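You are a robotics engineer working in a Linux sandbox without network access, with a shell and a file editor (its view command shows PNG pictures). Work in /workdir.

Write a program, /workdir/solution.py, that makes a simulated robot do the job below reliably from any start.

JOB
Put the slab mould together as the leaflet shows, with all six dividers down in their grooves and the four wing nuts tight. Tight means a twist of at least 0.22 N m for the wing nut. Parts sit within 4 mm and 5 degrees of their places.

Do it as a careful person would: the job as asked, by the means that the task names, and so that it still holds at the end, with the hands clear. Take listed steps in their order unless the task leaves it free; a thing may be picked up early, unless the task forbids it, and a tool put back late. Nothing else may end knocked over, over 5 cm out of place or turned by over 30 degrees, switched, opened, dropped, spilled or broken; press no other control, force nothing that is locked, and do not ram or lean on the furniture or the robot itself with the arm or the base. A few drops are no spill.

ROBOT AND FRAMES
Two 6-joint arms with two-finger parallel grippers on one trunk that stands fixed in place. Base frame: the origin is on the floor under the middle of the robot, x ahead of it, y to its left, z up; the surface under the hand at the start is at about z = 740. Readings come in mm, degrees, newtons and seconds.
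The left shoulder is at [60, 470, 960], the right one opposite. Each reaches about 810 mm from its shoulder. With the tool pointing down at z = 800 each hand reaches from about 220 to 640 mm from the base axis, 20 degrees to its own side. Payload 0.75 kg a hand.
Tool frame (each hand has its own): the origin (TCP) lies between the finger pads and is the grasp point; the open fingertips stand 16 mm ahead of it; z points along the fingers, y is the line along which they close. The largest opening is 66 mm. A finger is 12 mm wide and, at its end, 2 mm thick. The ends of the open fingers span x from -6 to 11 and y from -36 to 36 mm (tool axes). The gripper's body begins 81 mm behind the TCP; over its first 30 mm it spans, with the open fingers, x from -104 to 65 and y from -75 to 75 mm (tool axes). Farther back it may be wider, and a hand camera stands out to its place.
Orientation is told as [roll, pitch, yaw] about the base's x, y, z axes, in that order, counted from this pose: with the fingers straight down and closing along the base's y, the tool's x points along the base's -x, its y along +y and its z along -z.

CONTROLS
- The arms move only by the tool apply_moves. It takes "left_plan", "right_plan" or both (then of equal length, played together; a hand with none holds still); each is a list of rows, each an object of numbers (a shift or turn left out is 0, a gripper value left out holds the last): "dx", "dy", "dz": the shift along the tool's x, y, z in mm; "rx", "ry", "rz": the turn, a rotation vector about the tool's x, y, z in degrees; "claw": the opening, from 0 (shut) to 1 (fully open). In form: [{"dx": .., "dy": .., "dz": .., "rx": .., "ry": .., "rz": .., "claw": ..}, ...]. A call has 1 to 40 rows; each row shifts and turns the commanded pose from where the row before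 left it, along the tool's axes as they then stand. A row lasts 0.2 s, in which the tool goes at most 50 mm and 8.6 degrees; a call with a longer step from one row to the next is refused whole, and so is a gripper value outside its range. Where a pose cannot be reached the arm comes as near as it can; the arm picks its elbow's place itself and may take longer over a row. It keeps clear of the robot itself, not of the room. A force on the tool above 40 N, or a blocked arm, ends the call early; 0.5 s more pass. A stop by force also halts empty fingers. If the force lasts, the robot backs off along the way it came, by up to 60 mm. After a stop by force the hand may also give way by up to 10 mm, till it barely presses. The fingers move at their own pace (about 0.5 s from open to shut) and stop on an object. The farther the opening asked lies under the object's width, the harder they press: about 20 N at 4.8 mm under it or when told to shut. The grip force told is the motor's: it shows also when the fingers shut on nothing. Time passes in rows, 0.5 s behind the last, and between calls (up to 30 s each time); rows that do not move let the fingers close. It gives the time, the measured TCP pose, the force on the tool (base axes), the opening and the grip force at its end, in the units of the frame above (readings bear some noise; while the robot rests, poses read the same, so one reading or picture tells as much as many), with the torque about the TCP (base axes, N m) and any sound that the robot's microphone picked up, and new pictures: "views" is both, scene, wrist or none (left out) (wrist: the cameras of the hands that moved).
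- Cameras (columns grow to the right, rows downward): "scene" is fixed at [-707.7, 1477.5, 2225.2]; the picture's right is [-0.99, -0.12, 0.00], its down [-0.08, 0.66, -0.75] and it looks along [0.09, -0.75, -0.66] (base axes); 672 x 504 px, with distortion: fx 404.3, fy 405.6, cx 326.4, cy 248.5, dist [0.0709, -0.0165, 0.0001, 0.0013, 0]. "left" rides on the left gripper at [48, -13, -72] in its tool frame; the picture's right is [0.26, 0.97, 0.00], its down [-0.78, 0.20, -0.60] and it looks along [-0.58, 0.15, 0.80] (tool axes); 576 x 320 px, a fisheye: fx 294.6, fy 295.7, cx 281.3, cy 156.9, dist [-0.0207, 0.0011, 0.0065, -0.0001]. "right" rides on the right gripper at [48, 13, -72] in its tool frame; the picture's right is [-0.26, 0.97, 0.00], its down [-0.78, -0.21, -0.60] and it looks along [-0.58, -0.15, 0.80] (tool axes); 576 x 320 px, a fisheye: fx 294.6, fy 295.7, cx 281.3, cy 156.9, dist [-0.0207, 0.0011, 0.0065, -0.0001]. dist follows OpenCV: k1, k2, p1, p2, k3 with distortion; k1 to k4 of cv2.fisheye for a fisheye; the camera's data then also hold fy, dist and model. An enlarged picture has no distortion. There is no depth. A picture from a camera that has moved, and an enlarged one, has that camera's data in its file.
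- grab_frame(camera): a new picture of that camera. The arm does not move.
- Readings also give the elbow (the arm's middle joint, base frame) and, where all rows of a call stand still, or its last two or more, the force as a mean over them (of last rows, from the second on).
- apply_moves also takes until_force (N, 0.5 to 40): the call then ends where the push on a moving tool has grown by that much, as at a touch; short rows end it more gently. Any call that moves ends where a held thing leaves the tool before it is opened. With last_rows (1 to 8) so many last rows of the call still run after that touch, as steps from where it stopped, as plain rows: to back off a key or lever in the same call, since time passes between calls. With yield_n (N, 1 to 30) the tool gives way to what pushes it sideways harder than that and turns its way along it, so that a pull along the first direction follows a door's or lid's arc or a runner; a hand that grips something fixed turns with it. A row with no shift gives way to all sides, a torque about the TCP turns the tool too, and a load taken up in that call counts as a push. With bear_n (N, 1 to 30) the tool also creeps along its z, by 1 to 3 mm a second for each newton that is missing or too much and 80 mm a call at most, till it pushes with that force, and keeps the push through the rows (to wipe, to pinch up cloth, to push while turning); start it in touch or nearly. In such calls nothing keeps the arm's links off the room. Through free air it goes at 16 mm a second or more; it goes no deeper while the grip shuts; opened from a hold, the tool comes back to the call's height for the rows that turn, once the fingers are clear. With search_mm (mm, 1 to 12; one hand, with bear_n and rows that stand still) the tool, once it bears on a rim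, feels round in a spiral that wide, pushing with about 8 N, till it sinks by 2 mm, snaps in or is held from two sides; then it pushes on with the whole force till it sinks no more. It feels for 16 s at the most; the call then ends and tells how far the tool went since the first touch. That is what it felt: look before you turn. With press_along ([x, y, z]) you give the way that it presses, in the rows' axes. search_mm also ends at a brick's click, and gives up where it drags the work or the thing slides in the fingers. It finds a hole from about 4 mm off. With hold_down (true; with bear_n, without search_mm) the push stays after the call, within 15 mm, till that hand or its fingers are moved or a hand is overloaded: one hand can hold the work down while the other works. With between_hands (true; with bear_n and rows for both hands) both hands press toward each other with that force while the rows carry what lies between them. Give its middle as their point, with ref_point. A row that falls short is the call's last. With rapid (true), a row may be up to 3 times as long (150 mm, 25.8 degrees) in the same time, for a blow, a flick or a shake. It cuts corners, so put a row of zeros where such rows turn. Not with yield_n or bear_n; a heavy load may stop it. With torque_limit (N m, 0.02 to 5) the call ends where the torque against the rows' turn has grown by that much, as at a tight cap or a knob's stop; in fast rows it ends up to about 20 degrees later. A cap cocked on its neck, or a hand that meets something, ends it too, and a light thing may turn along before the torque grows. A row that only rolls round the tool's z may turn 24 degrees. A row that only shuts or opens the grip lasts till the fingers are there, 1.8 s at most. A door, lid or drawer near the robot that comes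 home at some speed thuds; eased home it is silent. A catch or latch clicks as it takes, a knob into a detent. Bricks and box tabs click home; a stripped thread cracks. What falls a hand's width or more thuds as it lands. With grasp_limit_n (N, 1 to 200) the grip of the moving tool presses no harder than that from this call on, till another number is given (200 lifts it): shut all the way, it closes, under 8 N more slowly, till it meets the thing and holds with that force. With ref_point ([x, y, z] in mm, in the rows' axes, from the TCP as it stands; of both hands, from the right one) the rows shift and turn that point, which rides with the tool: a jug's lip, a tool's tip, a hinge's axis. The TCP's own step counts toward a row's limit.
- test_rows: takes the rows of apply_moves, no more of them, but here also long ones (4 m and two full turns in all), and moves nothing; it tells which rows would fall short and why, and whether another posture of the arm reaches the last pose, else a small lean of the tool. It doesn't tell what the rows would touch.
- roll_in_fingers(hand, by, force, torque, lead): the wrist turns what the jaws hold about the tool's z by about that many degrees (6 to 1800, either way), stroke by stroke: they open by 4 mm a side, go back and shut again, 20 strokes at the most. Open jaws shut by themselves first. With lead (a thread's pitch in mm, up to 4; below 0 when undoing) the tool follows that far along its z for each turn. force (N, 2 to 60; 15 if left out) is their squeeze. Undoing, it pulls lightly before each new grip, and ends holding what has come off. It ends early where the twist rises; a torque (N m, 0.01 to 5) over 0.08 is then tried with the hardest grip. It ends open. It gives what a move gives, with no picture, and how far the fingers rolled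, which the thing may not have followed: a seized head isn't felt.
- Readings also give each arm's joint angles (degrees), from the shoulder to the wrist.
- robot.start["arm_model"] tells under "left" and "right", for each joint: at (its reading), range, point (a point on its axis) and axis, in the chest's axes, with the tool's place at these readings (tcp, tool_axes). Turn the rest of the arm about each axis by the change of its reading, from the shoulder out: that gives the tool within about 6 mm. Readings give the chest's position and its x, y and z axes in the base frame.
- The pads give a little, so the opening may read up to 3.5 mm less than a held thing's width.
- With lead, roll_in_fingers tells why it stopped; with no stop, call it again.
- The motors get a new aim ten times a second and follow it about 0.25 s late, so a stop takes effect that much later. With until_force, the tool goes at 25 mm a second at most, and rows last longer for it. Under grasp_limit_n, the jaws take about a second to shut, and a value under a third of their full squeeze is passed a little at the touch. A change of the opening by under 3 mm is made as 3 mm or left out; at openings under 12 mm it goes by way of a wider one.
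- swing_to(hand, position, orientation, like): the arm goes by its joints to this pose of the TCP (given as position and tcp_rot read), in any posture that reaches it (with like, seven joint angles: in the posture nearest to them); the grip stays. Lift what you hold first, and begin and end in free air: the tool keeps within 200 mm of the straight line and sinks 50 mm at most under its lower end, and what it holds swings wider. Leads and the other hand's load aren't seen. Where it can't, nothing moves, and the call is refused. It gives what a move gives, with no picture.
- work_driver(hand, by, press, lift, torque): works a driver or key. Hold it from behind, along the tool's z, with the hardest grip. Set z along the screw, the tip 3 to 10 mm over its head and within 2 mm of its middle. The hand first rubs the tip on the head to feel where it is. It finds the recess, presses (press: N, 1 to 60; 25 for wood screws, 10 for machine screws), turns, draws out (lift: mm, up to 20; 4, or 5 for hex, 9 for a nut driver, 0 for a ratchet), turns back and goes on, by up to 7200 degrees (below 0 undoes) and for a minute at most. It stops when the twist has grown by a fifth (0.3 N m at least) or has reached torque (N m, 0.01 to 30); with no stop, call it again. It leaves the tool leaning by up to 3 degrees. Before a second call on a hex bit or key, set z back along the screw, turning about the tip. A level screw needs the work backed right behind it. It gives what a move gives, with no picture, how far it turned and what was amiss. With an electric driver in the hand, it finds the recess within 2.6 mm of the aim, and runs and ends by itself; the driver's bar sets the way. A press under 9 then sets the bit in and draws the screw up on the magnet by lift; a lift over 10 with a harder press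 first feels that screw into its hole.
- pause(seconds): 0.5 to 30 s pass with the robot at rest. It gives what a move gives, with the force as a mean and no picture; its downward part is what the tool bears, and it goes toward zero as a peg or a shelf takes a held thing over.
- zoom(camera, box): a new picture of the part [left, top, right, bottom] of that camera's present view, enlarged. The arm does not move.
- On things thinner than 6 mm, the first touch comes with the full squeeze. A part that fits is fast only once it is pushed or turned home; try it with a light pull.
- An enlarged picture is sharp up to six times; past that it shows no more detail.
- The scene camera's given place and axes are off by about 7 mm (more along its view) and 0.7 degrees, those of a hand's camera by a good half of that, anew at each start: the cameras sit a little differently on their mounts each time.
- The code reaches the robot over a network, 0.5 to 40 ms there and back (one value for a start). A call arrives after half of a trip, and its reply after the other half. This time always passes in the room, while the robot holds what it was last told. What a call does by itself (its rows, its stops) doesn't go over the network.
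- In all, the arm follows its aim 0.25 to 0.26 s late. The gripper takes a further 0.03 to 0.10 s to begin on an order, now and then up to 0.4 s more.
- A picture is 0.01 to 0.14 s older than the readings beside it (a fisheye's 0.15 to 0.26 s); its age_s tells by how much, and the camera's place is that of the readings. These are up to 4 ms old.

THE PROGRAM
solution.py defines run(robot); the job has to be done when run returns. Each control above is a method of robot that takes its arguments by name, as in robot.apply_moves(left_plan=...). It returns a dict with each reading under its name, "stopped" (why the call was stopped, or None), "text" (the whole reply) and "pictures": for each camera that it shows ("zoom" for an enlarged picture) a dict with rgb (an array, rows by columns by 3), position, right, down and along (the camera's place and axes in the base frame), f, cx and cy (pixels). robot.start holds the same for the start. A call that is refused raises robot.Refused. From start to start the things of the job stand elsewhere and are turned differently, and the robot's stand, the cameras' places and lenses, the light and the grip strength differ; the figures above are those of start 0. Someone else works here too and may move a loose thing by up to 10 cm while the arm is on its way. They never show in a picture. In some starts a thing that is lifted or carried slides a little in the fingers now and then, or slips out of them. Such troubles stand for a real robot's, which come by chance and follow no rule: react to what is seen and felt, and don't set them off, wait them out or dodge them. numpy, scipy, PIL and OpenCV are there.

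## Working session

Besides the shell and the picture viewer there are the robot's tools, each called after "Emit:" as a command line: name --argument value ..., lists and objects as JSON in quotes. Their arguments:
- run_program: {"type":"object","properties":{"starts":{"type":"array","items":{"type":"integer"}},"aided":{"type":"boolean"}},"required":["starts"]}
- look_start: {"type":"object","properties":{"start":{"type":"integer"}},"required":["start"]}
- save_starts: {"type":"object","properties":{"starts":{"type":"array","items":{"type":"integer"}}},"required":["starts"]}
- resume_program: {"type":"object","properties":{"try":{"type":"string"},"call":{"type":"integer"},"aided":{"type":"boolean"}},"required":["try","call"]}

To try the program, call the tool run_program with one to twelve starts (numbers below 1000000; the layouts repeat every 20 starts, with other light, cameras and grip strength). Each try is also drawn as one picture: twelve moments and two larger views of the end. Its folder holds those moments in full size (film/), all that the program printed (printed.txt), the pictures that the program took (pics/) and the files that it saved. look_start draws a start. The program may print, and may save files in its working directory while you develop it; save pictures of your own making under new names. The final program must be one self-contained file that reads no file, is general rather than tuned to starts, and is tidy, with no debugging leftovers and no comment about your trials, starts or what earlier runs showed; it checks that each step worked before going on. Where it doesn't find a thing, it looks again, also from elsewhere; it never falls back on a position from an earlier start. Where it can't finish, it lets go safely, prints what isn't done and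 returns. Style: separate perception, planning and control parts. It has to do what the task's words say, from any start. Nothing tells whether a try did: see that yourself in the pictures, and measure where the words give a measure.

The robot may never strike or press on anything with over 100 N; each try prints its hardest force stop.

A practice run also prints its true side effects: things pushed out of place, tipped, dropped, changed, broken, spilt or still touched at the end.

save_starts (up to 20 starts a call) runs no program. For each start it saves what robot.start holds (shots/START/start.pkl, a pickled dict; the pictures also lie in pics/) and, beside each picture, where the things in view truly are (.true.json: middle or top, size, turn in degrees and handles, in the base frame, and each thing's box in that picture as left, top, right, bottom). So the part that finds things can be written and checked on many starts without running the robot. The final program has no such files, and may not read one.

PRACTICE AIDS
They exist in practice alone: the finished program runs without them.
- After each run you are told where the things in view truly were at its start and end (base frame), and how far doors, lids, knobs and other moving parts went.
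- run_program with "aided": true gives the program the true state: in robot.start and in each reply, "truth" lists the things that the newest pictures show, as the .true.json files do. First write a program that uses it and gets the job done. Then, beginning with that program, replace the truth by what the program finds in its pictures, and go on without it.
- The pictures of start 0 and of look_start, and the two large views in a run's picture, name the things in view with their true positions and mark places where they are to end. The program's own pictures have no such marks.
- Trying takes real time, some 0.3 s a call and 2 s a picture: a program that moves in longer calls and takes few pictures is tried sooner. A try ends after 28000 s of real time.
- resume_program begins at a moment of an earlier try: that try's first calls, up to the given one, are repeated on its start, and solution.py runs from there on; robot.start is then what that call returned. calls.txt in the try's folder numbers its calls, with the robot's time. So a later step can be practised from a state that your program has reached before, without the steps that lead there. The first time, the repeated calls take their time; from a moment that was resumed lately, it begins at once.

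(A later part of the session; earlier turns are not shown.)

```bash
cd /workdir; cat src/k_plan.py src/l_grips.py src/l_haul.py
```

```text
# ----------------------------------------------------------------------------
# Planning: reach, clearance and routes
# ----------------------------------------------------------------------------

STRETCH_LIMIT = 598.0
ROBOT_FRONT, ROBOT_TOP = 186.0, 835.0
STEEP, SLANT, FLAT = range(-28, 25, 4), (0, -8, 8, -16, 16, 24), (32, 40, 48)


def box_points(low, high, pitch):
    """Points over the faces of a box."""
    grid = np.array(list(itertools.product(*(np.linspace(a, b, int((b - a) / pitch) + 2) for a, b in zip(low, high)))))
    return grid[(np.isclose(grid, low) | np.isclose(grid, high)).any(1)]


def finger_points():
    sections, points = np.array(FINGER)[::-1], []
    for z in (17.0, 12, 6, 0, -7, -14, -21, -28, -38, -48, -58):
        x0, x1, y0, y1 = (np.interp(z, sections[:, 0], column) for column in sections[:, 1:].T)
        points += [(x, y, z) for x in np.linspace(x0, x1, 3 if z > -20 else 4) for y in (y0, y1)]
    return np.array(points)


FINGER_POINTS = finger_points()
PALM_POINTS = np.concatenate([box_points(*np.transpose(box), 26) for box in PALM])
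HAND_BOXES = np.array(PALM + [((-17, 17), (-35, 35), (-28, 16)), ((-28, 33), (-42, 42), (-76, -28))], float)


def hand_points(gap):
    finger = FINGER_POINTS + (0, gap / 2, 0)
    return np.r_[finger, finger * (1, -1, 1), PALM_POINTS]


def body_points(mesh, pitch=16):
    return np.concatenate([box_points(low, high, pitch) for low, high in mesh.solids])


class Room:
    """What stands in the way, as boxes."""

    def __init__(self, belief, leave=()):
        names = [name for name in belief.visible() if name not in leave and belief.carrier(name) is None]
        placed = [(inv(belief.pose(name)), box) for name in names for box in belief.bodies[name].mesh.solids]
        placed = placed or [(shift(z=-TABLE_Z), np.array([(200, -600, 0), (800, 600, 2 * STUD_TOP)]))]
        self.turns = np.array([T[:3, :3] for T, _ in placed])
        self.shifts = np.array([T[:3, 3] - box.mean(0) for T, box in placed])
        self.halves = np.array([(box[1] - box[0]) / 2 for _, box in placed])
        self.centres = -np.einsum("nji,nj->ni", self.turns, self.shifts)
        self.tops = self.centres[:, 2] + (np.abs(self.turns[:, :, 2]) * self.halves).sum(1)
        self.back = belief.back

    def clearance(self, points, table=True):
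        """The least distance from these points to anything; below zero inside it."""
        x, z = points[:, 0], points[:, 2]
        least = min(np.maximum(x - ROBOT_FRONT, z - ROBOT_TOP).min(), (self.back + 0.4 * (z - TABLE_Z) - x).min(), 40.0)
        if table:
            least = min(least, z.min() - TABLE_Z)
        points = points[z < self.tops.max() + 40]
        if len(points):
            near = norm(np.maximum(np.abs(self.centres - (points.min(0) + points.max(0)) / 2)
                                   - np.ptp(points, axis=0) / 2, 0)) < norm(self.halves) + 40
            if near.any():
                d = np.abs(points @ self.turns[near].transpose(0, 2, 1) + self.shifts[near, None]) - self.halves[near, None]
                least = min(least, (norm(np.maximum(d, 0)) + np.minimum(d.max(-1), 0)).min())
        return least


def ease(belief, hand, T):
    """How well a pose lies within the arm's reach and ranges (mm or degrees); below zero outside."""
    arm = belief.arms[hand]
    spare = STRETCH_LIMIT - arm.stretch(T)
    if spare < 0:
        return spare
    q = belief.readings_for(hand, T)
    return min(spare, 2 * (np.minimum(q - arm.low, arm.high - q).min() - 4), 2 * (q[4] - 12), 2 * (60 - q[1]) + 10)


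def raised(T, rise):
    """A tool's pose drawn back upward, square to the line along which its fingers close."""
    return shift(*rise * unit(UP - T[2, 1] * T[:3, 1])) @ T


def pulled_in(arm, T, limit=601.0):
    """The pose itself, or the nearest one at that height with the wrist within reach."""
    wrist = T[:3, 3] - arm.tool * T[:3, 2] - arm.shoulder
    allowed = np.sqrt(max(limit ** 2 - wrist[2] ** 2, 0))
    return shift(*-unit(wrist[:2]) * max(norm(wrist[:2]) - allowed, 0)) @ T


def route(belief, hand, start, end, points, floor):
    """Readings from start to the pose end that keep the hand's points above the height floor on the way."""
    arm = belief.arms[hand]

    def lifted(T, share=1.0):
        return pulled_in(arm, shift(z=share * max(floor - apply(T, points)[:, 2].min(), 0)) @ T)

    begin = arm.forward(belief.true_joints(hand, start))
    ends = [arm.inverse(lifted(T)) for T in (begin, end)]
    poses = [lifted(begin, share) for share in (0.33, 0.67)]
    poses += [lifted(arm.forward(q)) for q in np.linspace(*ends, int(np.abs(ends[1] - ends[0]).max() / 5) + 2)]
    poses += [lifted(end, share) for share in (0.67, 0.33, 0)]
    return unwound([start] + [belief.readings_for(hand, T) for T in poses])


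def low_route(belief, hand, start, end, points):
    """Readings that lead straight from start to the pose end, as low as the things on the way allow; or None."""
    arm, room = belief.arms[hand], Room(belief)
    ends = belief.true_joints(hand, start), arm.inverse(end)
    first = arm.forward(ends[0])
    count = int(max(np.abs(ends[1] - ends[0]).max() / 5, norm((end - first)[:3, 3]) / 12)) + 2
    poses, lifts = np.array([arm.forward(q) for q in np.linspace(*ends, count)]), []
    poses[:, :3, 3] = np.linspace(first[:3, 3], end[:3, 3], count)
    for T in poses:
        lifts.append(next((lift for lift in range(0, 120, 6) if room.clearance(apply(T, points) + lift * UP) > 16), 120))
    poses = [shift(z=lift) @ T for lift, T in zip(ndimage.maximum_filter1d(lifts, 5), poses)]
    if min(ease(belief, hand, T) for T in poses) < -5:
        return None
    path = unwound([start] + [belief.readings_for(hand, T) for T in (*poses, end)])
    return path if np.abs(np.diff(path, axis=0)).max() < 20 else None


def unwound(path):
    path = np.array(path)
    path[:, 5] = np.unwrap(path[:, 5], period=360)
    return path


def viewpoint(belief, hand, target, ways):
    """A pose from which the hand's camera sees a point, in the first of the ways (heading, leans, distance) that serves."""
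    for heading, leans, distance in ways:
        spot = apply(belief.bodies[hand + " camera"].local, distance * unit((0, -0.1, 1)))
        T = max((tool_pose(target, heading, lean) @ shift(*-spot) for lean in leans),
                key=lambda T: min(ease(belief, hand, T), 20, apply(T, PALM_POINTS)[:, 0].min() - 150))
        if ease(belief, hand, T) > 0:
            break
    return T


def hands_apart(first, second, gap=30.0):
    """The least distance between two hands at these poses."""
    points, least = hand_points(gap), np.inf
    for T in (inv(first) @ second, inv(second) @ first):
        d = np.abs(apply(T, points)[:, None] - HAND_BOXES.mean(2)) - np.ptp(HAND_BOXES, axis=2) / 2
        least = min(least, (norm(np.maximum(d, 0)) + np.minimum(d.max(-1), 0)).min())
    return least


def arm_balls(belief, hand, q, load):
    """Balls (x, y, z, radius) that cover the forearm, the hand and points on what it holds."""
    frames = belief.arms[hand].frames(belief.true_joints(hand, q))
    forearm = np.linspace(frames[2][:3, 3], frames[3][:3, 3], 4)
    return np.r_[np.c_[forearm, np.full(4, 50)], [(*apply(frames[5], (-15, 0, -110)), 105), (*frames[5][:3, 3], 45)],
                 np.c_[apply(frames[5], load), np.full(len(load), 20)]]


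def balls_apart(first, second):
    return (norm(first[:, None, :3] - second[:, :3]) - first[:, None, 3] - second[:, 3]).min()
# ----------------------------------------------------------------------------
# Planning: where the walls and dividers go and how they are held
# ----------------------------------------------------------------------------

PAD = np.array([3.0, 0.0, 11.0])
OPENING = {"side": 38.0, "end": 30.0, "long": 22.0, "short": 22.0}
GRIP_DEPTHS = {24.0: 0.0, 15.0: 14.0}  # how far under a part's top the pads are, and the cost of that
HOVER, LINE_UP, ENTRY_HOVER = 58.0, 38.0, 24.0
SEATING_PLACES = {"side": (0, 8, 16), "end": (0, 12, 30, 45), "long": (0, 8, 42, 50), "short": (0, 12, 46)}
PASSING_COST, HAND_SPACING = 30.0, 16.0
FACES, EDGES = 1, 2

# Each seat: the kind of part, its pose on the base, and the seats whose grooves hold it.
SIDES, ENDS = ("side -", "side +"), ("end -", "end +")
SEATS = {
    "side -": ("side", planar(0, -STUD_V, BASE_SIZE[2], 0), ()),
    "side +": ("side", planar(0, STUD_V, BASE_SIZE[2], 180), ()),
    "end -": ("end", planar(-END_U, 0, BASE_SIZE[2], -90), SIDES),
    "end +": ("end", planar(END_U, 0, BASE_SIZE[2], 90), SIDES),
    **{f"long {k}": ("long", planar(0, v, BASE_SIZE[2], 0), ENDS) for k, v in enumerate((-LONG_V, LONG_V))},
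    **{f"short {k}": ("short", planar(u, 0, BASE_SIZE[2], 90), SIDES) for k, u in enumerate(SHORT_U)},
}


def cheapest(options):
    return min(options, key=lambda option: option[0], default=(np.inf, None))


def ranked(options):
    """The options of finite cost, the cheapest first."""
    return sorted((option for option in options if option[0] < np.inf), key=lambda option: option[0])


def seat_pose(belief, seat, filled):
    """A seat in the world, following the grooves of the walls as they really stand."""
    kind, local, walls = SEATS[seat]
    base = belief.pose("base")
    if not walls:
        return base @ local
    misses = []
    for wall in walls:
        nominal = SEATS[wall][1]
        groove = apply(nominal, ((inv(nominal) @ local)[0, 3], 0, HEIGHT))
        misses.append(apply(inv(base @ local) @ belief.pose(filled[wall]) @ inv(nominal), groove))
    middle, span = (misses[0] + misses[1]) / 2, misses[1] - misses[0]
    return base @ local @ planar(middle[0], middle[1], 0, np.arctan(span[1] / span[0]) / RAD)


def seat_turns(kind):
    """A divider fits either way round."""
    return (np.eye(4), rot_z(180)) if kind in ("long", "short") else (np.eye(4),)


def is_seated(belief, name, seat, within=3.0):
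    kind = belief.bodies[name].kind
    corners = np.array([(x * LENGTH[kind] / 2, 0, z) for x in (-1, 1) for z in (0, HEIGHT)])
    return any(np.abs(apply(inv(seat @ turn) @ belief.pose(name), corners) - corners).max() < within
               for turn in seat_turns(kind))


def standing_places(belief, kind):
    """The slots and the seats in which a kind of part can stand."""
    return ([belief.pose(holder) @ shift(x, y, HOLDER_FLOOR) for holder, slots in SLOTS.items() for _, x, y in slots]
            + [belief.pose("base") @ local for part, local, _ in SEATS.values() if part == kind])


def entry_height(kind):
    """How far above its seat a part first meets the studs or grooves."""
    return STUD_TOP - BASE_SIZE[2] if kind == "side" else HEIGHT


def plate_grip(along, heading, lean, depth):
    """The tool's pose in the part's frame, with the pads on its faces."""
    return tool_pose((along, 0, HEIGHT - depth), heading, lean) @ shift(*-PAD)


def pinched(grip):
    """The axis of a part along which a grip closes: FACES or EDGES."""
    return FACES if abs(grip[FACES, 1]) > 0.7 else EDGES


def opening_for(kind, grip):
    return OPENING[kind] if pinched(grip) == FACES else MAX_GAP - 1


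def seating_grips(kind):
    """Grips (strain, pose in the part's frame) to seat a part with, the mildest first."""
    places = {sign * x for x in SEATING_PLACES[kind] for sign in (-1, 1)}
    return ranked((0.4 * abs(lean) + 0.012 * lean ** 2 + 0.3 * abs(along) + 0.01 * along ** 2 + GRIP_DEPTHS[depth],
                   plate_grip(along, heading, lean, depth)) for along, heading, lean, depth
                  in itertools.product(sorted(places), (0, 180), range(-32, 37, 4), GRIP_DEPTHS))


def outward_grips(along, leans, depth):
    """Grips (strain, pose) towards either end of a part and leaning that way."""
    return [(0.4 * lean, plate_grip(side * along, heading, lean * side * (1 if heading else -1), depth))
            for lean in leans for side in (-1, 1) for heading in (0, 180)]


def passing_grips(kind):
    """Grips that leave room for the other hand."""
    along = {"side": 60, "end": 72, "long": 92, "short": 74}[kind]
    return [(strain + cost, grip) for depth, cost in GRIP_DEPTHS.items()
            for strain, grip in outward_grips(along, range(8, 45, 4), depth)]


def salvage_grips(kind):
    """Grips on a fallen part: across its edges, or on its faces from an end."""
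    places = {"side": (0, 35, 50), "end": (0, 15, 50), "long": (0, 46, 92), "short": (0, 12, 50, 70)}[kind]
    for along, face, heading, lean, beyond in itertools.product(
            {sign * x for x in places for sign in (-1, 1)}, (-90, 90), (0, 180), range(-24, 25, 12), (6.0, 1.3)):
        flat = shift(along, 0, HEIGHT / 2) @ rot_x(face)
        yield (20 + 0.3 * abs(along) + 0.4 * abs(lean) - 2 * beyond,
               flat @ tool_pose((0, 0, -beyond), heading, lean) @ shift(-PAD[0], 0, -TIP_Z))
    if kind != "side":
        for depth, aside in itertools.product((13, 22, 31), (0, -4, 4)):
            for strain, grip in outward_grips(LENGTH[kind] / 2 - 7, range(40, 81, 10), depth):
                yield 30 + strain + abs(aside), shift(y=aside) @ grip


def discredit(belief, T):
    """The extra cost of a tool pose that is like one in which a grip has failed."""
    return 25.0 * sum(norm((T - failed)[:3, 3]) < 8 and (T * failed)[:3, :3].sum() > 2.9
                      for failed in belief.failed_grips)


def access(belief, room, hand, T, gap, rises, least=2.5):
    """How unhandy it is to work at a pose and at these heights above it; inf where it can't be done."""
    spare = np.inf
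    for rise in rises:
        spare = min(spare, ease(belief, hand, raised(T, rise)))
        if spare < least - 2.5:
            return np.inf
    clear = room.clearance(apply(T, hand_points(gap)))
    return np.inf if clear < least else 0.7 * max(22 - spare, 0) + 2 * max(6 - clear, 0) + discredit(belief, T)


def floor_access(belief, room, hand, T, gap):
    """The same for a pose whose fingertips may come down to the floor, though not close beside a step in it."""
    spare = min(ease(belief, hand, raised(T, rise)) for rise in (0, 45))
    if spare < 0:
        return np.inf
    points = hand_points(gap)
    z, points = points[:, 2], apply(T, points)
    tips, fingers, palm = (room.clearance(points[part]) for part in (z > 5, (z < 5) & (z > -60), z < -60))
    if tips < -0.8 or fingers < 1.0 or palm < 5:
        return np.inf
    beside = room.clearance(points[z > -60] + 5 * UP)
    return (0.7 * max(22 - spare, 0) + 1.2 * max(16 - palm, 0) + 4 * max(4 - beside, 0) ** 2
            + discredit(belief, T))


def seating_cost(belief, room, hand, kind, seat, grip, least=2.5):
    """The cost of seating a part with a grip, and the better way round for it."""
    rises = (0, entry_height(kind) + ENTRY_HOVER)
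    return cheapest((access(belief, room, hand, seat @ turn @ grip, THICKNESS[kind] + 10, rises, least), turn)
                    for turn in seat_turns(kind))


def seating_turn(belief, name, seat):
    """The way round in which a part can be seated as it is held; None if it needs another grip."""
    kind, grip = belief.bodies[name].kind, inv(belief.bodies[name].local)
    if pinched(grip) == FACES and abs(apply(grip, PAD)[0]) < max(SEATING_PLACES[kind]) + 14:
        cost, turn = seating_cost(belief, Room(belief), belief.carrier(name), kind, seat, grip, -2.5)
        return turn if cost < np.inf else None


def seating_holds(belief, room, kind, seat):
    """Holds (cost, hand, grip) with which a part can be seated."""
    return ranked((strain + seating_cost(belief, room, hand, kind, seat, grip)[0], hand, grip)
                  for (strain, grip), hand in itertools.product(seating_grips(kind), HANDS))


def meeting_place(belief, kind, grips):
    """A pose in the air for a part at which both hands reach their grips on it, or None."""
    both = grips["left"] + grips["right"]
    level = rot_x(-np.arctan2(both[1, 2], -both[2, 2]) / RAD) @ shift(*-both[:3, 3] / 2)
    yaw = 90 - bearing(*(apply(level @ grips[hand], (0, 0, -100)) for hand in ("right", "left")))
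    points = np.concatenate([body_points(MESHES[kind], 400), *(apply(grip, PALM_POINTS) for grip in grips.values())])
    options = [(0, None)]
    for x, y, turn, pitch in itertools.product((300, 340), (0, -40, 40), range(-45, 46, 15), (0, -12, 12)):
        T = planar(x, y, 0, turn) @ rot_x(pitch) @ rot_z(yaw) @ level
        T = shift(z=TABLE_Z + STUD_TOP + 30 - apply(T, points)[:, 2].min()) @ T
        spare = min(ease(belief, hand, raised(T @ grip, rise)) for hand, grip in grips.items() for rise in (0, HOVER))
        options.append((0.03 * abs(turn) + 0.2 * abs(pitch) - min(spare, 30), T))
    return cheapest(options)[1]


def plan_pass(belief, kind, holds, seatings, limit=np.inf):
    """The best (cost, one of the holds, the other hand's grip, the meeting place) for handing a part over.

    Where the other hand can't seat the part, it takes it in such a way that it can hand it back.
    """
    takings = [hold for hand in HANDS for hold in [hold for hold in seatings if hold[1] == hand][:60]]
    takings += [(200 + strain, hand, grip) for strain, grip in passing_grips(kind) for hand in HANDS]
    pairs = ranked((PASSING_COST + hold[0] + cost, hold, grip) for hold in holds[:80]
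                   for cost, hand, grip in takings if hand != hold[1])
    for cost, hold, grip in pairs:
        if cost >= limit:
            break
        giver, held = hold[1:3]
        if all(hands_apart(held, shift(z=rise) @ grip) > HAND_SPACING for rise in (0, HOVER / 2, HOVER)):
            meeting = meeting_place(belief, kind, {giver: held, OTHER[giver]: grip})
            if meeting is not None:
                return cost, hold, grip, meeting
    return np.inf, None, None, None


def plan_fetch(belief, names, seat):
    """The best (hand, grip, part) to take for a seat, to seat it straight away or by way of the other hand."""
    kind, rooms = belief.bodies[names[0]].kind, {name: Room(belief, [name]) for name in names}
    seatings = seating_holds(belief, Room(belief, names), kind, seat)

    def taking(name, hand, grip):
        T = belief.pose(name) @ grip
        if tilt_of(T @ TOOL_DOWN) > 75:
            return np.inf
        if pinched(grip) == EDGES:
            return floor_access(belief, rooms[name], hand, T, opening_for(kind, grip))
        return access(belief, rooms[name], hand, T, OPENING[kind], (0, HOVER))

    best = (np.inf, None)
    for (cost, hand, grip), name in itertools.product(seatings, names):
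        if cost < best[0]:
            best = cheapest([best, (cost + taking(name, hand, grip), hand, grip, name)])
    if best[0] > PASSING_COST:
        fallen = [name for name in names if belief.bodies[name].parent is None]
        grips = [(*grip, name) for grip in passing_grips(kind) for name in names]
        grips += [(*grip, name) for grip in salvage_grips(kind) for name in fallen]
        holds = ranked((strain + taking(name, hand, grip), hand, grip, name)
                       for strain, grip, name in grips for hand in HANDS)
        best = plan_pass(belief, kind, holds, seatings, best[0])[1] or best
    return best[1:] if best[0] < np.inf else None


def plan_rest(belief, name):
    """A pose in which a held plate can be left: in a free slot, or else on the bare table."""
    hand, body, room = belief.carrier(name), belief.bodies[name], Room(belief)
    points, held = body_points(body.mesh, 10), tool_pose((0, 0, 0), 0) @ body.local
    held = shift(z=TABLE_Z - apply(held, points)[:, 2].min()) @ held
    places = [belief.pose(holder) @ planar(x, y, HOLDER_FLOOR, turn) for holder, slots in SLOTS.items()
              for kind, x, y in slots if kind == body.kind for turn in (0, 180)]
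    places += [planar(x, y, 0, turn) @ held for x in (420, 360, 480, 540) for y in range(-400, 701, 50)
               for turn in (0, 45, -45, 90, -90)]
    for T in places:
        if (room.clearance(apply(shift(z=2) @ T, points)) > 0.5
                and access(belief, room, hand, T @ inv(body.local), body.mesh.high[1] + 20, (0, 45), -1.0) < np.inf):
            return T
    return None
# ----------------------------------------------------------------------------
# Planning: hauling the base by two studs to where the nuts can be turned
# ----------------------------------------------------------------------------

STUD_GRIP_Z = STUD_TOP - 28.0
BASE_FRICTION = 7.0


def obstacle_outlines(belief):
    """Points around the holders and the nuts."""
    rings = [apply(belief.pose(name), [(x, y, 0) for x, y in rectangle(*MESHES[name].solids[0].T[:2])])[:, :2]
             for name in ("wall holder", "divider holder")]
    return np.concatenate([np.linspace(ring, np.roll(ring, 1, 0), 16, False).reshape(-1, 2) for ring in rings]
                          + [circle(*middle_of(belief, name)[:2], 20, 8) for name in nuts_of(belief)])


def base_clearance(centres, yaw, obstacles):
    d = np.abs((obstacles - centres[:, None]) @ rot_z(yaw)[:2, :2]) - MESHES["base"].high[:2]
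    return (norm(np.maximum(d, 0)) + np.minimum(d.max(-1), 0)).min(1)


def spot_costs(belief, centres, yaw, obstacles):
    """How ill these places suit the base: studs far from both shoulders, things close by, overhang."""
    R = rot_z(yaw)[:2, :2]
    shoulders = np.array([belief.arms[hand].shoulder[:2] for hand in HANDS])
    far = norm((centres[:, None] + np.array(STUDS) @ R.T)[:, :, None] - shoulders).min(2).max(1)
    clear = base_clearance(centres, yaw, obstacles)
    near_edge = centres[:, 0] - np.abs(R[0]) @ MESHES["base"].high[:2]
    overhang = belief.front - near_edge
    return (np.maximum(overhang + 12, 0) + 0.5 * np.maximum(far - 555, 0) + 3 * np.maximum(far - 580, 0)
            + 0.6 * np.maximum(28 - clear, 0) + 3 * np.maximum(14 - clear, 0) + 0.15 * abs(wrap(yaw - 90, 180))
            + 0.06 * centres[:, 0] + 0.03 * np.abs(centres[:, 1] - 30)
            + 3 * np.maximum(ROBOT_FRONT + 69 - near_edge, 0) + 3 * np.maximum(overhang - 55, 0))


def densified(corners):
    """Places (x, y, yaw) in short steps through these corners."""
    return np.concatenate([np.linspace(a, b, int(max(norm(b[:2] - a[:2]) / 8, abs(b[2] - a[2]) / 3)) + 1, False)
                           for a, b in zip(corners, corners[1:])] + [corners[-1:]])


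def plan_haul(belief, tolerance):
    """Places (x, y, yaw) that lead the base to the best spot; None if it stands well enough."""
    T, obstacles = belief.pose("base"), obstacle_outlines(belief)
    now = np.r_[T[:2, 3], yaw_of(T)]
    centres = np.stack(np.meshgrid(np.arange(340, 560, 5.0), now[1] + np.arange(-110, 111, 5.0)), -1).reshape(-1, 2)
    yaws = now[2] + wrap(np.arange(72, 109, 3) - now[2], 180)
    costs = np.array([spot_costs(belief, centres, yaw, obstacles) + 0.02 * abs(yaw - now[2])
                      + 0.01 * norm(centres - now[:2]) for yaw in yaws])
    if spot_costs(belief, circle(*now[:2], 3, 8), now[2], obstacles).min() < costs.min() + tolerance:
        return None
    k, n = np.unravel_index(costs.argmin(), costs.shape)
    goal = np.r_[centres[n], yaws[k]]

    def badness(path):
        clear = np.array([base_clearance(place[None, :2], place[2], obstacles)[0] for place in path])
        rear = [place[0] + np.abs(rot_z(place[2])[0, :2]) @ MESHES["base"].high[:2] for place in path]
        return (np.maximum(14 - clear, 0).sum() + np.maximum(np.subtract(rear, belief.back - 8), 0).sum()
                + 0.03 * norm(np.diff(path, axis=0)).sum())

    vias = [(x, y) for x in (goal[0], goal[0] + 25, goal[0] + 50, now[0]) for y in (now[1], *(goal[1] + np.arange(-40, 41, 10)))]
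    paths = [np.array([now, goal])] + [np.array([now, (*via, now[2]), (*via, goal[2]), goal]) for via in vias]
    return min(map(densified, paths), key=badness)


def stud_grip(place, stud, heading, lean):
    return tool_pose(apply(planar(*place[:2], TABLE_Z, place[2]), (*stud, STUD_GRIP_Z)), heading, lean) @ shift(*-PAD)


def haul_forces(start, end, studs):
    """The forces on two studs that draw the base from one place to the next, against the friction of its corners."""
    A, B = (planar(x, y, 0, yaw) for x, y, yaw in (start, end))
    corners = np.c_[rectangle(*MESHES["base"].solids[0].T[:2]), np.zeros(4)]

    def wrenches(points):
        arms = np.asarray(points)[:, :2] @ blend(A, B, 0.5)[:2, :2].T
        return np.hstack([[(1, 0, 0), (0, 1, 0), (-y, x, 0)] for x, y in arms])

    drag = BASE_FRICTION / 4 * unit(apply(B, corners) - apply(A, corners))
    return (np.linalg.pinv(wrenches(studs)) @ wrenches(corners) @ drag.ravel()).reshape(2, 3)


def stud_holds(belief, room, hand, stud, places):
    """Ways (cost, (stud, heading, lean), poses) in which a hand can hold a stud at these places of the base."""
    arm, holds = belief.arms[hand], []
    ahead = bearing(arm.shoulder, stud_grip(places[0], stud, 0, 0)[:3, 3])
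    for heading, lean in itertools.product(ahead + np.arange(-90, 91, 15), range(0, 37, 6)):
        poses = [stud_grip(place, stud, heading, lean) for place in places]
        if all(arm.stretch(T) < STRETCH_LIMIT for T in poses):
            cost = 0.3 * lean + sum(access(belief, room, hand, T, 40, (0, 50)) for T in poses) / len(poses)
            holds.append((cost, (stud, heading, lean), poses))
    return ranked(holds)


def plan_stage(belief, path):
    """The longest first part of a path that two hands can haul, and each one's (stud, heading, lean).

    The jaws should close along the force that they exert, so that it does not rest on friction.
    """
    room = Room(belief, family(belief, "base"))
    count = max(int((np.abs(path[:, 2] - path[0, 2]) < 42).sum()), 2)
    while count >= 2:
        holds = {(hand, stud): stud_holds(belief, room, hand, stud, path[[0, count // 2, count - 1]])
                 for hand, stud in itertools.product(HANDS, STUDS)}
        pairs = []
        for studs in itertools.permutations(STUDS, 2):
            forces = np.array([haul_forces(a, b, studs) for a, b in zip(path, path[1:count])])
            rated = [ranked((cost + 1.5 * np.mean((pulls @ rot_z(grip[1])[:3, 0]) ** 2) + 0.2 * np.mean(norm(pulls) ** 2),
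                             grip, poses) for cost, grip, poses in holds[hand, stud])[:10]
                     for hand, stud, pulls in zip(HANDS, studs, forces.swapaxes(0, 1))]
            pairs += [(left[0] + right[0], left, right) for left, right in itertools.product(*rated)]
        for _, (_, left, lefts), (_, right, rights) in ranked(pairs):
            if lefts[0][1, 3] > rights[0][1, 3] + 60 and min(hands_apart(A, B, 40) for A, B in zip(lefts, rights)) > 30:
                return path[:count], {"left": left, "right": right}
        count = count * 2 // 3
    return None, None
```

```bash
cd /workdir; grep -v "   fit" runs/029_start106/trace.txt | awk -F'[# ]' '$2<=60' | cut -c1-220 | head -120; ls runs/029_start106 | head -50
```

```text
#5 found wall holder [407. 422.] -1
#7 found divider holder [ 445. -200.] -12
#23 found base [421. 130.] 91
#35 front 195.0 back 563.4942672844173 ('base', array([430.2, 136.3])) ('wall holder', array([407.7, 431.6])) ('divider holder', array([ 431.9, -197.9]))
#35 CHECKPOINT  ['survey'] t 75.0
#38 spot [338. 362. 758.] nut #0 [338.9 362.3 762. ] tilt 0 yaw -1 roll -0 
#39 spot [284. 336. 758.] nut #1 [277.  341.9 757.7] tilt 91 yaw 171 roll -14 
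#40 spot [340. 410. 758.] nut #2 [339.3 409.5 762. ] tilt 0 yaw -1 roll -0 
#41 spot [284. 410. 758.] nut #3 [282.2 410.2 762. ] tilt 0 yaw -1 roll 0 
#41 CHECKPOINT  ['gathering the nuts'] t 77.3
#57 hauled to [410. 116.  72.] at [409. 116.] 71.4 {'left': ((139.0, -95.0), np.float64(37.53971353712085), 12), 'right': ((-139.0, 95.0), np.float64(58.612965016452854), 0)}
#57 CHECKPOINT  ['placing the base'] t 105.1
#57 == carry side #3 left [ 0.  0. 26.] faces [-0.14  0.   -0.99] side #3 [408.5 501.7 775. ] yaw -1 pitch 0 roll 0 tilt 0 
calls.txt
ck128.pkl
ck160.pkl
ck190.pkl
ck227.pkl
ck259.pkl
ck315.pkl
ck35.pkl
ck374.pkl
ck41.pkl
ck428.pkl
ck485.pkl
ck546.pkl
ck57.pkl
ck90.pkl
film
film.png
log.pkl
o0000_0.jpg
o0001_0.jpg
o0005_0.jpg
o0007_0.jpg
o0009_0.jpg
o0011_0.jpg
o0013_0.jpg
o0016_0.jpg
o0018_0.jpg
o0020_0.jpg
o0023_0.jpg
o0025_0.jpg
o0028_0.jpg
o0031_0.jpg
o0034_0.jpg
o0037_0.jpg
o0038_0.jpg
o0039_0.jpg
o0040_0.jpg
o0041_0.jpg
o0044_0.jpg
o0045_0.jpg
o0056_0.jpg
o0057_0.jpg
o0059_0.jpg
o0063_0.jpg
o0066_0.jpg
o0068_0.jpg
o0071_0.jpg
o0071_1.jpg
o0074_0.jpg
o0074_1.jpg
```

```bash
cd /workdir; grep -v "   fit" runs/029_start106/trace.txt | awk -F'[# ]' '$2>=255 && $2<=380' | cut -c1-240 | head -80; cat src/q_plates.py
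```

```text
#259 released long #1 [ 0.2 -0.1  0.   0.2 -0.7  0. ]
#259 CHECKPOINT  ['long 1'] t 387.7
#259 == carry short #2 right [-74.   0.  26.] faces [ 0.14 -0.   -0.99] short #2 [ 436.2 -175.2  775. ] yaw -11 pitch -0 roll 0 tilt 0 
#267 clasp right short #2 gap 3.0
#269 pass short #2 held [-74.  -0.  25.] faces [ 0.15  0.   -0.99] to [74.  0. 26.] faces [-0.14  0.   -0.99] [300.  -0. 850.]
#284 clasp left short #2 gap 3.0
#286 pass short #2 held [73.  0. 27.] faces [-0.14  0.   -0.99] to [-74.   0.  26.] faces [ 0.14 -0.   -0.99] [300.   0. 850.]
#298 clasp right short #2 gap 3.0
#300 pass short #2 held [-74.  -0.  26.] faces [ 0.13  0.   -0.99] to [74.  0. 26.] faces [-0.14  0.   -0.99] [300.  -0. 850.]
#313 clasp left short #2 gap 3.0
#315 PRINT short 0: no grip serves to seat the part
#315 CHECKPOINT trouble ['long 1'] t 476.8
#315 pass short #2 held [74.  0. 27.] faces [-0.14 -0.   -0.99] to [-74.   0.  26.] faces [ 0.14 -0.   -0.99] [300.   0. 850.]
#328 clasp right short #2 gap 3.0
#330 pass short #2 held [-75.  -0.  26.] faces [ 0.14  0.   -0.99] to [74.  0. 26.] faces [-0.14  0.   -0.99] [300.   0. 850.]
#342 clasp left short #2 gap 3.0
#344 pass short #2 held [75.  0. 25.] faces [-0.13  0.   -0.99] to [-74.   0.  26.] faces [ 0.14 -0.   -0.99] [300.  -0. 850.]
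#357 clasp right short #2 gap 3.0
#359 pass short #2 held [-74.  -0.  26.] faces [ 0.14  0.   -0.99] to [74.  0. 26.] faces [-0.14  0.   -0.99] [300.  -0. 850.]
#372 clasp left short #2 gap 3.0
#374 PRINT short 0: no grip serves to seat the part
#374 CHECKPOINT trouble ['long 1'] t 549.3
#374 pass short #2 held [74.  0. 26.] faces [-0.13 -0.   -0.99] to [-74.   0.  26.] faces [ 0.14 -0.   -0.99] [300.  -0. 850.]
# ----------------------------------------------------------------------------
# Control: taking, passing and seating walls and dividers
# ----------------------------------------------------------------------------

def loosen_held(belief, name, spread):
    """Allow for a held plate having moved about the pads; spread is given as for a grip on its faces."""
    grip = inv(belief.bodies[name].local)
    order = range(6) if pinched(grip) == FACES else (0, 2, 1, 3, 5, 4)
    belief.loosen(name, np.take(spread, order), apply(grip, PAD))


def let_slip(belief, name, amount):
    """Allow for a held plate having slid and pivoted between the pads."""
    loosen_held(belief, name, (amount, 0.03, amount, 0.08, amount, 0.05))


def watch_held(hands, name, slip, *views):
    """Measure a held plate, allowing for a longer slide if it does not show after a short one."""
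    for amount in (slip, 9.0):
        let_slip(hands.belief, name, amount)
        count, share = showing(hands.see(*views), [name])
        if share > 0.5 or count < 15:
            return


def clasp(hands, hand, name):
    """Shut the fingers on a plate. They set its plane; its place within that plane is as believed."""
    belief, body = hands.belief, hands.belief.bodies[name]
    opening, gap = belief.gap[hand], hands.grip(hand, 0)
    local = inv(belief.pose(hand)) @ belief.pose(name)
    axis = pinched(inv(local))
    if abs(gap + 0.8 - (body.mesh.high - body.mesh.low)[axis]) > 2.0:
        hands.grip(hand, opening)
        hands.go(hand, raised(belief.pose(hand), LINE_UP), speed=15)
        raise Trouble(f"the {hand} hand did not get hold of the {name}")
    pad, normal = apply(inv(local), PAD), local[:3, axis] * np.sign(local[1, axis])
    pad[axis] = body.mesh.centre[axis]
    local = to_pose(np.r_[0, 0, 0, unit(np.cross(normal, (0, 1, 0))) * angle_between(normal, (0, 1, 0))]) @ local
    belief.put(name, body.kind, hand, shift(*PAD - apply(local, pad)) @ local, np.zeros(6))
    loosen_held(belief, name, (1.0, 0.25, 1.0, 0.4, 0.8, 0.3))


def inspect_plate(hands, name):
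    """Measure a fallen plate from several sides, and tell which face is up. True if it shows."""
    belief, body = hands.belief, hands.belief.bodies[name]
    hand, shares = hands.nearer(middle_of(belief, name)), []
    votes = np.array([6.0 + 40 * belief.pose(name)[2, 2], 0.0])
    for swerve in (-65, 0, 65):
        belief.loosen(name, (1.5, 1, 1, 2, 0.5, 0.5), PLATE_MIDDLE)
        hands.see(hands.view_of(hand, middle_of(belief, name), 330, swerve, SLANT))
        view, sights = hands.close_up(hand, middle_of(belief, name), LENGTH[body.kind] / 2 + 15), []
        for flip in FLIPS[:2]:
            twin = belief.copy()
            twin.bodies[name].local = twin.bodies[name].local @ flip
            sights.append(showing(Fit(twin, [view], [name]), [name]))
        votes += [count * (share - 0.5) for count, share in sights]
        shares.append(max(share for _, share in sights))
    T = inv(belief.pose("base")) @ belief.pose(name) @ FLIPS[votes.argmax()]
    belief.put(name, body.kind, "base", T, (1.5, 1, 1, 2, 0.5, 0.5))
    belief.attach(name, None)
    return np.median(shares) > 0.5


def take_plate(hands, hand, grip, name):
    belief, kind = hands.belief, hands.belief.bodies[name].kind
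    hands.travel({hand: raised(belief.pose(name) @ grip, HOVER)}, {hand: opening_for(kind, grip)})
    count, share = showing(hands.look(hand), [name])
    if count > 25 and share < 0.25:
        belief.forget(name)
        raise Moved(name)
    belief.failed_grips.append(belief.pose(name) @ grip)
    hands.approach(hand, belief.pose(name) @ grip, rise=LINE_UP)
    hands.look(hand)
    hands.settle(hand, belief.pose(name) @ grip, 1.5, upright=1.5 if pinched(grip) == FACES else 0.8)
    try:
        clasp(hands, hand, name)
    except Trouble:
        belief.forget(name)
        raise
    belief.failed_grips.pop()
    hands.withdraw(hand, 32, speed=10)
    watch_held(hands, name, 1.0, hands.view(hand))


def pass_plate(hands, name, grip, meeting):
    """Hand a plate over in the air to the other hand."""
    belief, kind = hands.belief, hands.belief.bodies[name].kind
    giver = belief.carrier(name)
    taker, opening = OTHER[giver], opening_for(kind, inv(belief.bodies[name].local))
    outward = shift(y=150 * np.sign(belief.arms[taker].shoulder[1]))
    hands.travel({giver: meeting @ inv(belief.bodies[name].local)})
    hands.travel({taker: outward @ raised(belief.pose(name) @ grip, HOVER + 15)}, {taker: OPENING[kind] + 8}, wary=False)
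    watch_held(hands, name, 2.0, hands.view(taker), hands.view(giver))
    hands.go(taker, raised(belief.pose(name) @ grip, HOVER), speed=20)
    watch_held(hands, name, 0.3, hands.view(taker), hands.view(giver))
    hands.approach(taker, belief.pose(name) @ grip, rise=LINE_UP)
    hands.look(taker)
    hands.settle(taker, belief.pose(name) @ grip, 1.2)
    clasp(hands, taker, name)
    hands.grip(giver, opening + 8, 3)
    away = belief.pose(giver) @ shift(z=-HOVER)
    hands.go(giver, away, inv(outward) @ shift(z=30) @ away, speed=20)
    let_slip(belief, name, 1.0)


def leave_plate(hands, name, place):
    """Put a held plate down outside its seat."""
    belief = hands.belief
    hand = belief.carrier(name)

    def target(rise):
        return shift(z=rise) @ place @ inv(belief.bodies[name].local)

    hands.travel({hand: target(30)})
    watch_held(hands, name, 1.0, hands.view(hand))
    hands.settle(hand, target(20), 0.8)
    hands.go(hand, target(-1), speed=5, touching=True)
    belief.forget(name)
    hands.grip(hand, belief.gap[hand] + 14)
    hands.withdraw(hand, 60, speed=10)


class Seating:
    """Lowers a held plate into its seat, while the other hand's camera watches."""

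    def __init__(self, hands, name, seat):
        self.hands, self.belief, self.name, self.seat = hands, hands.belief, name, seat
        self.hand, self.kind = self.belief.carrier(name), self.belief.bodies[name].kind
        self.entry = entry_height(self.kind)
        self.corners = np.array([(x * (LENGTH[self.kind] / 2 - 3), 0, 0) for x in (-1, 1)])

    def at(self, rise, sides=(0, 0), along=0.0):
        """The hand's pose with the plate this high above its seat and its two ends this far to the side."""
        yaw = (sides[1] - sides[0]) / LENGTH[self.kind] / RAD
        return self.seat() @ planar(along, np.mean(sides), rise, yaw) @ inv(self.belief.bodies[self.name].local)

    def ends(self):
        """Where the plate's two lower corners are, counted from their seats."""
        return apply(inv(self.seat()) @ self.belief.pose(self.name), self.corners) - self.corners

    def views(self):
        middle = apply(self.belief.pose(self.name), (0, 0, 15))
        return self.hands.view(self.hand), self.hands.close_up(OTHER[self.hand], middle, LENGTH[self.kind] / 2 + 25)

    def check(self, slip, touched=True):
        if touched:
            nudge_mould(self.belief)
        watch_held(self.hands, self.name, slip, *self.views())
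        return self.ends()

    def peck(self, attempt):
        """Come down onto the grooves or studs with a shiver, which grows with the attempts."""
        width = (0.0, 0.8, 1.4)[min(attempt, 2)] if self.kind == "side" else min(1.2 + 0.3 * attempt, 2.0)
        bias = np.array([(0, 0), (0, 0), (1, -1), (-1, 1), (1, 1), (-1, -1), (2, -2), (-2, 2)][attempt % 8]) * 1.2
        poses = []
        for k in range(20):
            sides = bias + width * (np.sin(k * np.pi / 2) + 0.6 * np.sin(k * np.pi / 3) * np.array([-1, 1])) * (k < 18)
            poses.append(self.at(self.entry + 3 - 0.55 * (k + 1), sides))
        self.hands.shiver(self.hand, poses)

    def sweep(self, ends):
        """With one end in, swing the other to and fro over its groove or stud."""
        free, rise = np.eye(2)[ends[:, 2].argmax()], ends[:, 2].mean()
        swings = [1, 2, 3, 4, 3, 2, 1, 0, -1, -2, -3, -4, -5, -4, -3, -2, -1, 0, 1, 2, 3, 4, 5, 3, 1, 0]
        pitch = self.seat() @ shift(z=rise) @ rot_y(np.arctan(-np.diff(ends[:, 2])[0] / LENGTH[self.kind]) / RAD)
        level = inv(self.at(rise)) @ pitch @ inv(self.belief.bodies[self.name].local)
        self.hands.shiver(self.hand, [self.at(rise - 3 - 0.15 * k, swing * free) @ level for k, swing in enumerate(swings)])

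    def enter(self, attempt):
        """Try once to get both ends in."""
        hands, hand = self.hands, self.hand
        hands.go(hand, self.at(self.entry + 6), speed=10)
        self.check(0.7, touched=False)
        hands.settle(hand, self.at(self.entry + 5), 1.0, 3, 2.0)
        self.peck(attempt)
        ends = self.check(2.0)
        for _ in range(2):
            if ends[:, 2].min() < self.entry - 4 < ends[:, 2].max() + 1 and np.abs(ends[ends[:, 2].argmin(), 1]) < 2.5:
                self.sweep(ends)
                ends = self.check(2.0)
        return ends[:, 2].max() < self.entry - 3 and np.abs(ends[:, 1]).max() < 3

    def lower(self):
        """Push the plate home in strokes, levelling it anew wherever it sticks."""
        hands, hand, height, stuck = self.hands, self.hand, self.ends()[:, 2].mean(), 0
        while stuck < 3:
            height = max(height - 14, -3) if height > 17 else -3
            free = hands.go(hand, self.at(height), speed=5, touching=True, rest=2) and hands.lag(hand)[2] < 6
            if height < 0 or not free:
                ends = self.check(1.5)
                if ends[:, 2].max() < 4.5:
                    return True
                height, stuck = ends[:, 2].mean(), stuck + 1
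                hands.go(hand, self.at(height + 3), speed=5, touching=True, rest=0)
        return False

    def insert(self):
        self.hands.attend(OTHER[self.hand], apply(self.seat(), (0, 0, self.entry)))
        self.hands.travel({self.hand: self.at(self.entry + ENTRY_HOVER)})
        self.check(2.5, touched=False)
        for attempt in range(8):
            if self.enter(attempt) and self.lower():
                return
            self.hands.withdraw(self.hand, self.entry + 8 - self.ends()[:, 2].min(), speed=8)
        raise Trouble(f"the {self.name} does not go in")

    def release(self):
        """Let go, rise, and see that the plate stands in its seat."""
        hands, belief, hand, name = self.hands, self.belief, self.hand, self.name
        hands.go(hand, belief.pose(hand), touching=True, rest=0)
        hands.grip(hand, THICKNESS[self.kind] + 10, 3)
        local = inv(belief.pose("base")) @ self.seat()
        belief.put(name, self.kind, "base", local, (0.8, 0.5, 1.5, 0.6, 0.8, 0.2))
        hands.go(hand, pulled_in(belief.arms[hand], shift(z=60) @ belief.pose(hand)), speed=15)
        hands.grip(hand, MAX_GAP, 2)
        nudge_mould(belief)
        count, share = showing(hands.see(*self.views()), [name])
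        ends = self.ends()
        if share < 0.3 or ends[:, 2].max() > 3.2:
            raise Trouble(f"the {name} is not down in its seat")
        rest = planar(*ends[:, :2].mean(0).clip(-1.5, 1.5), 0, np.diff(ends[:, 1])[0].clip(-1.5, 1.5) / LENGTH[self.kind] / RAD)
        belief.put(name, self.kind, "base", local @ rest, (0.5, 0.3, 0.2, 0.5, 0.1, 0.15))


def nudge_mould(belief, amount=1.0):
    """Allow for the base and the parts on it having been jogged."""
    belief.loosen("base", amount * np.array((0.4, 0.4, 0, 0, 0, 0.12)))
    for name in belief.children("base"):
        if belief.bodies[name].kind != "nut":
            belief.loosen(name, min(amount, 2.5) * np.array((0.2, 0.15, 0, 0.15, 0, 0.05)))
```

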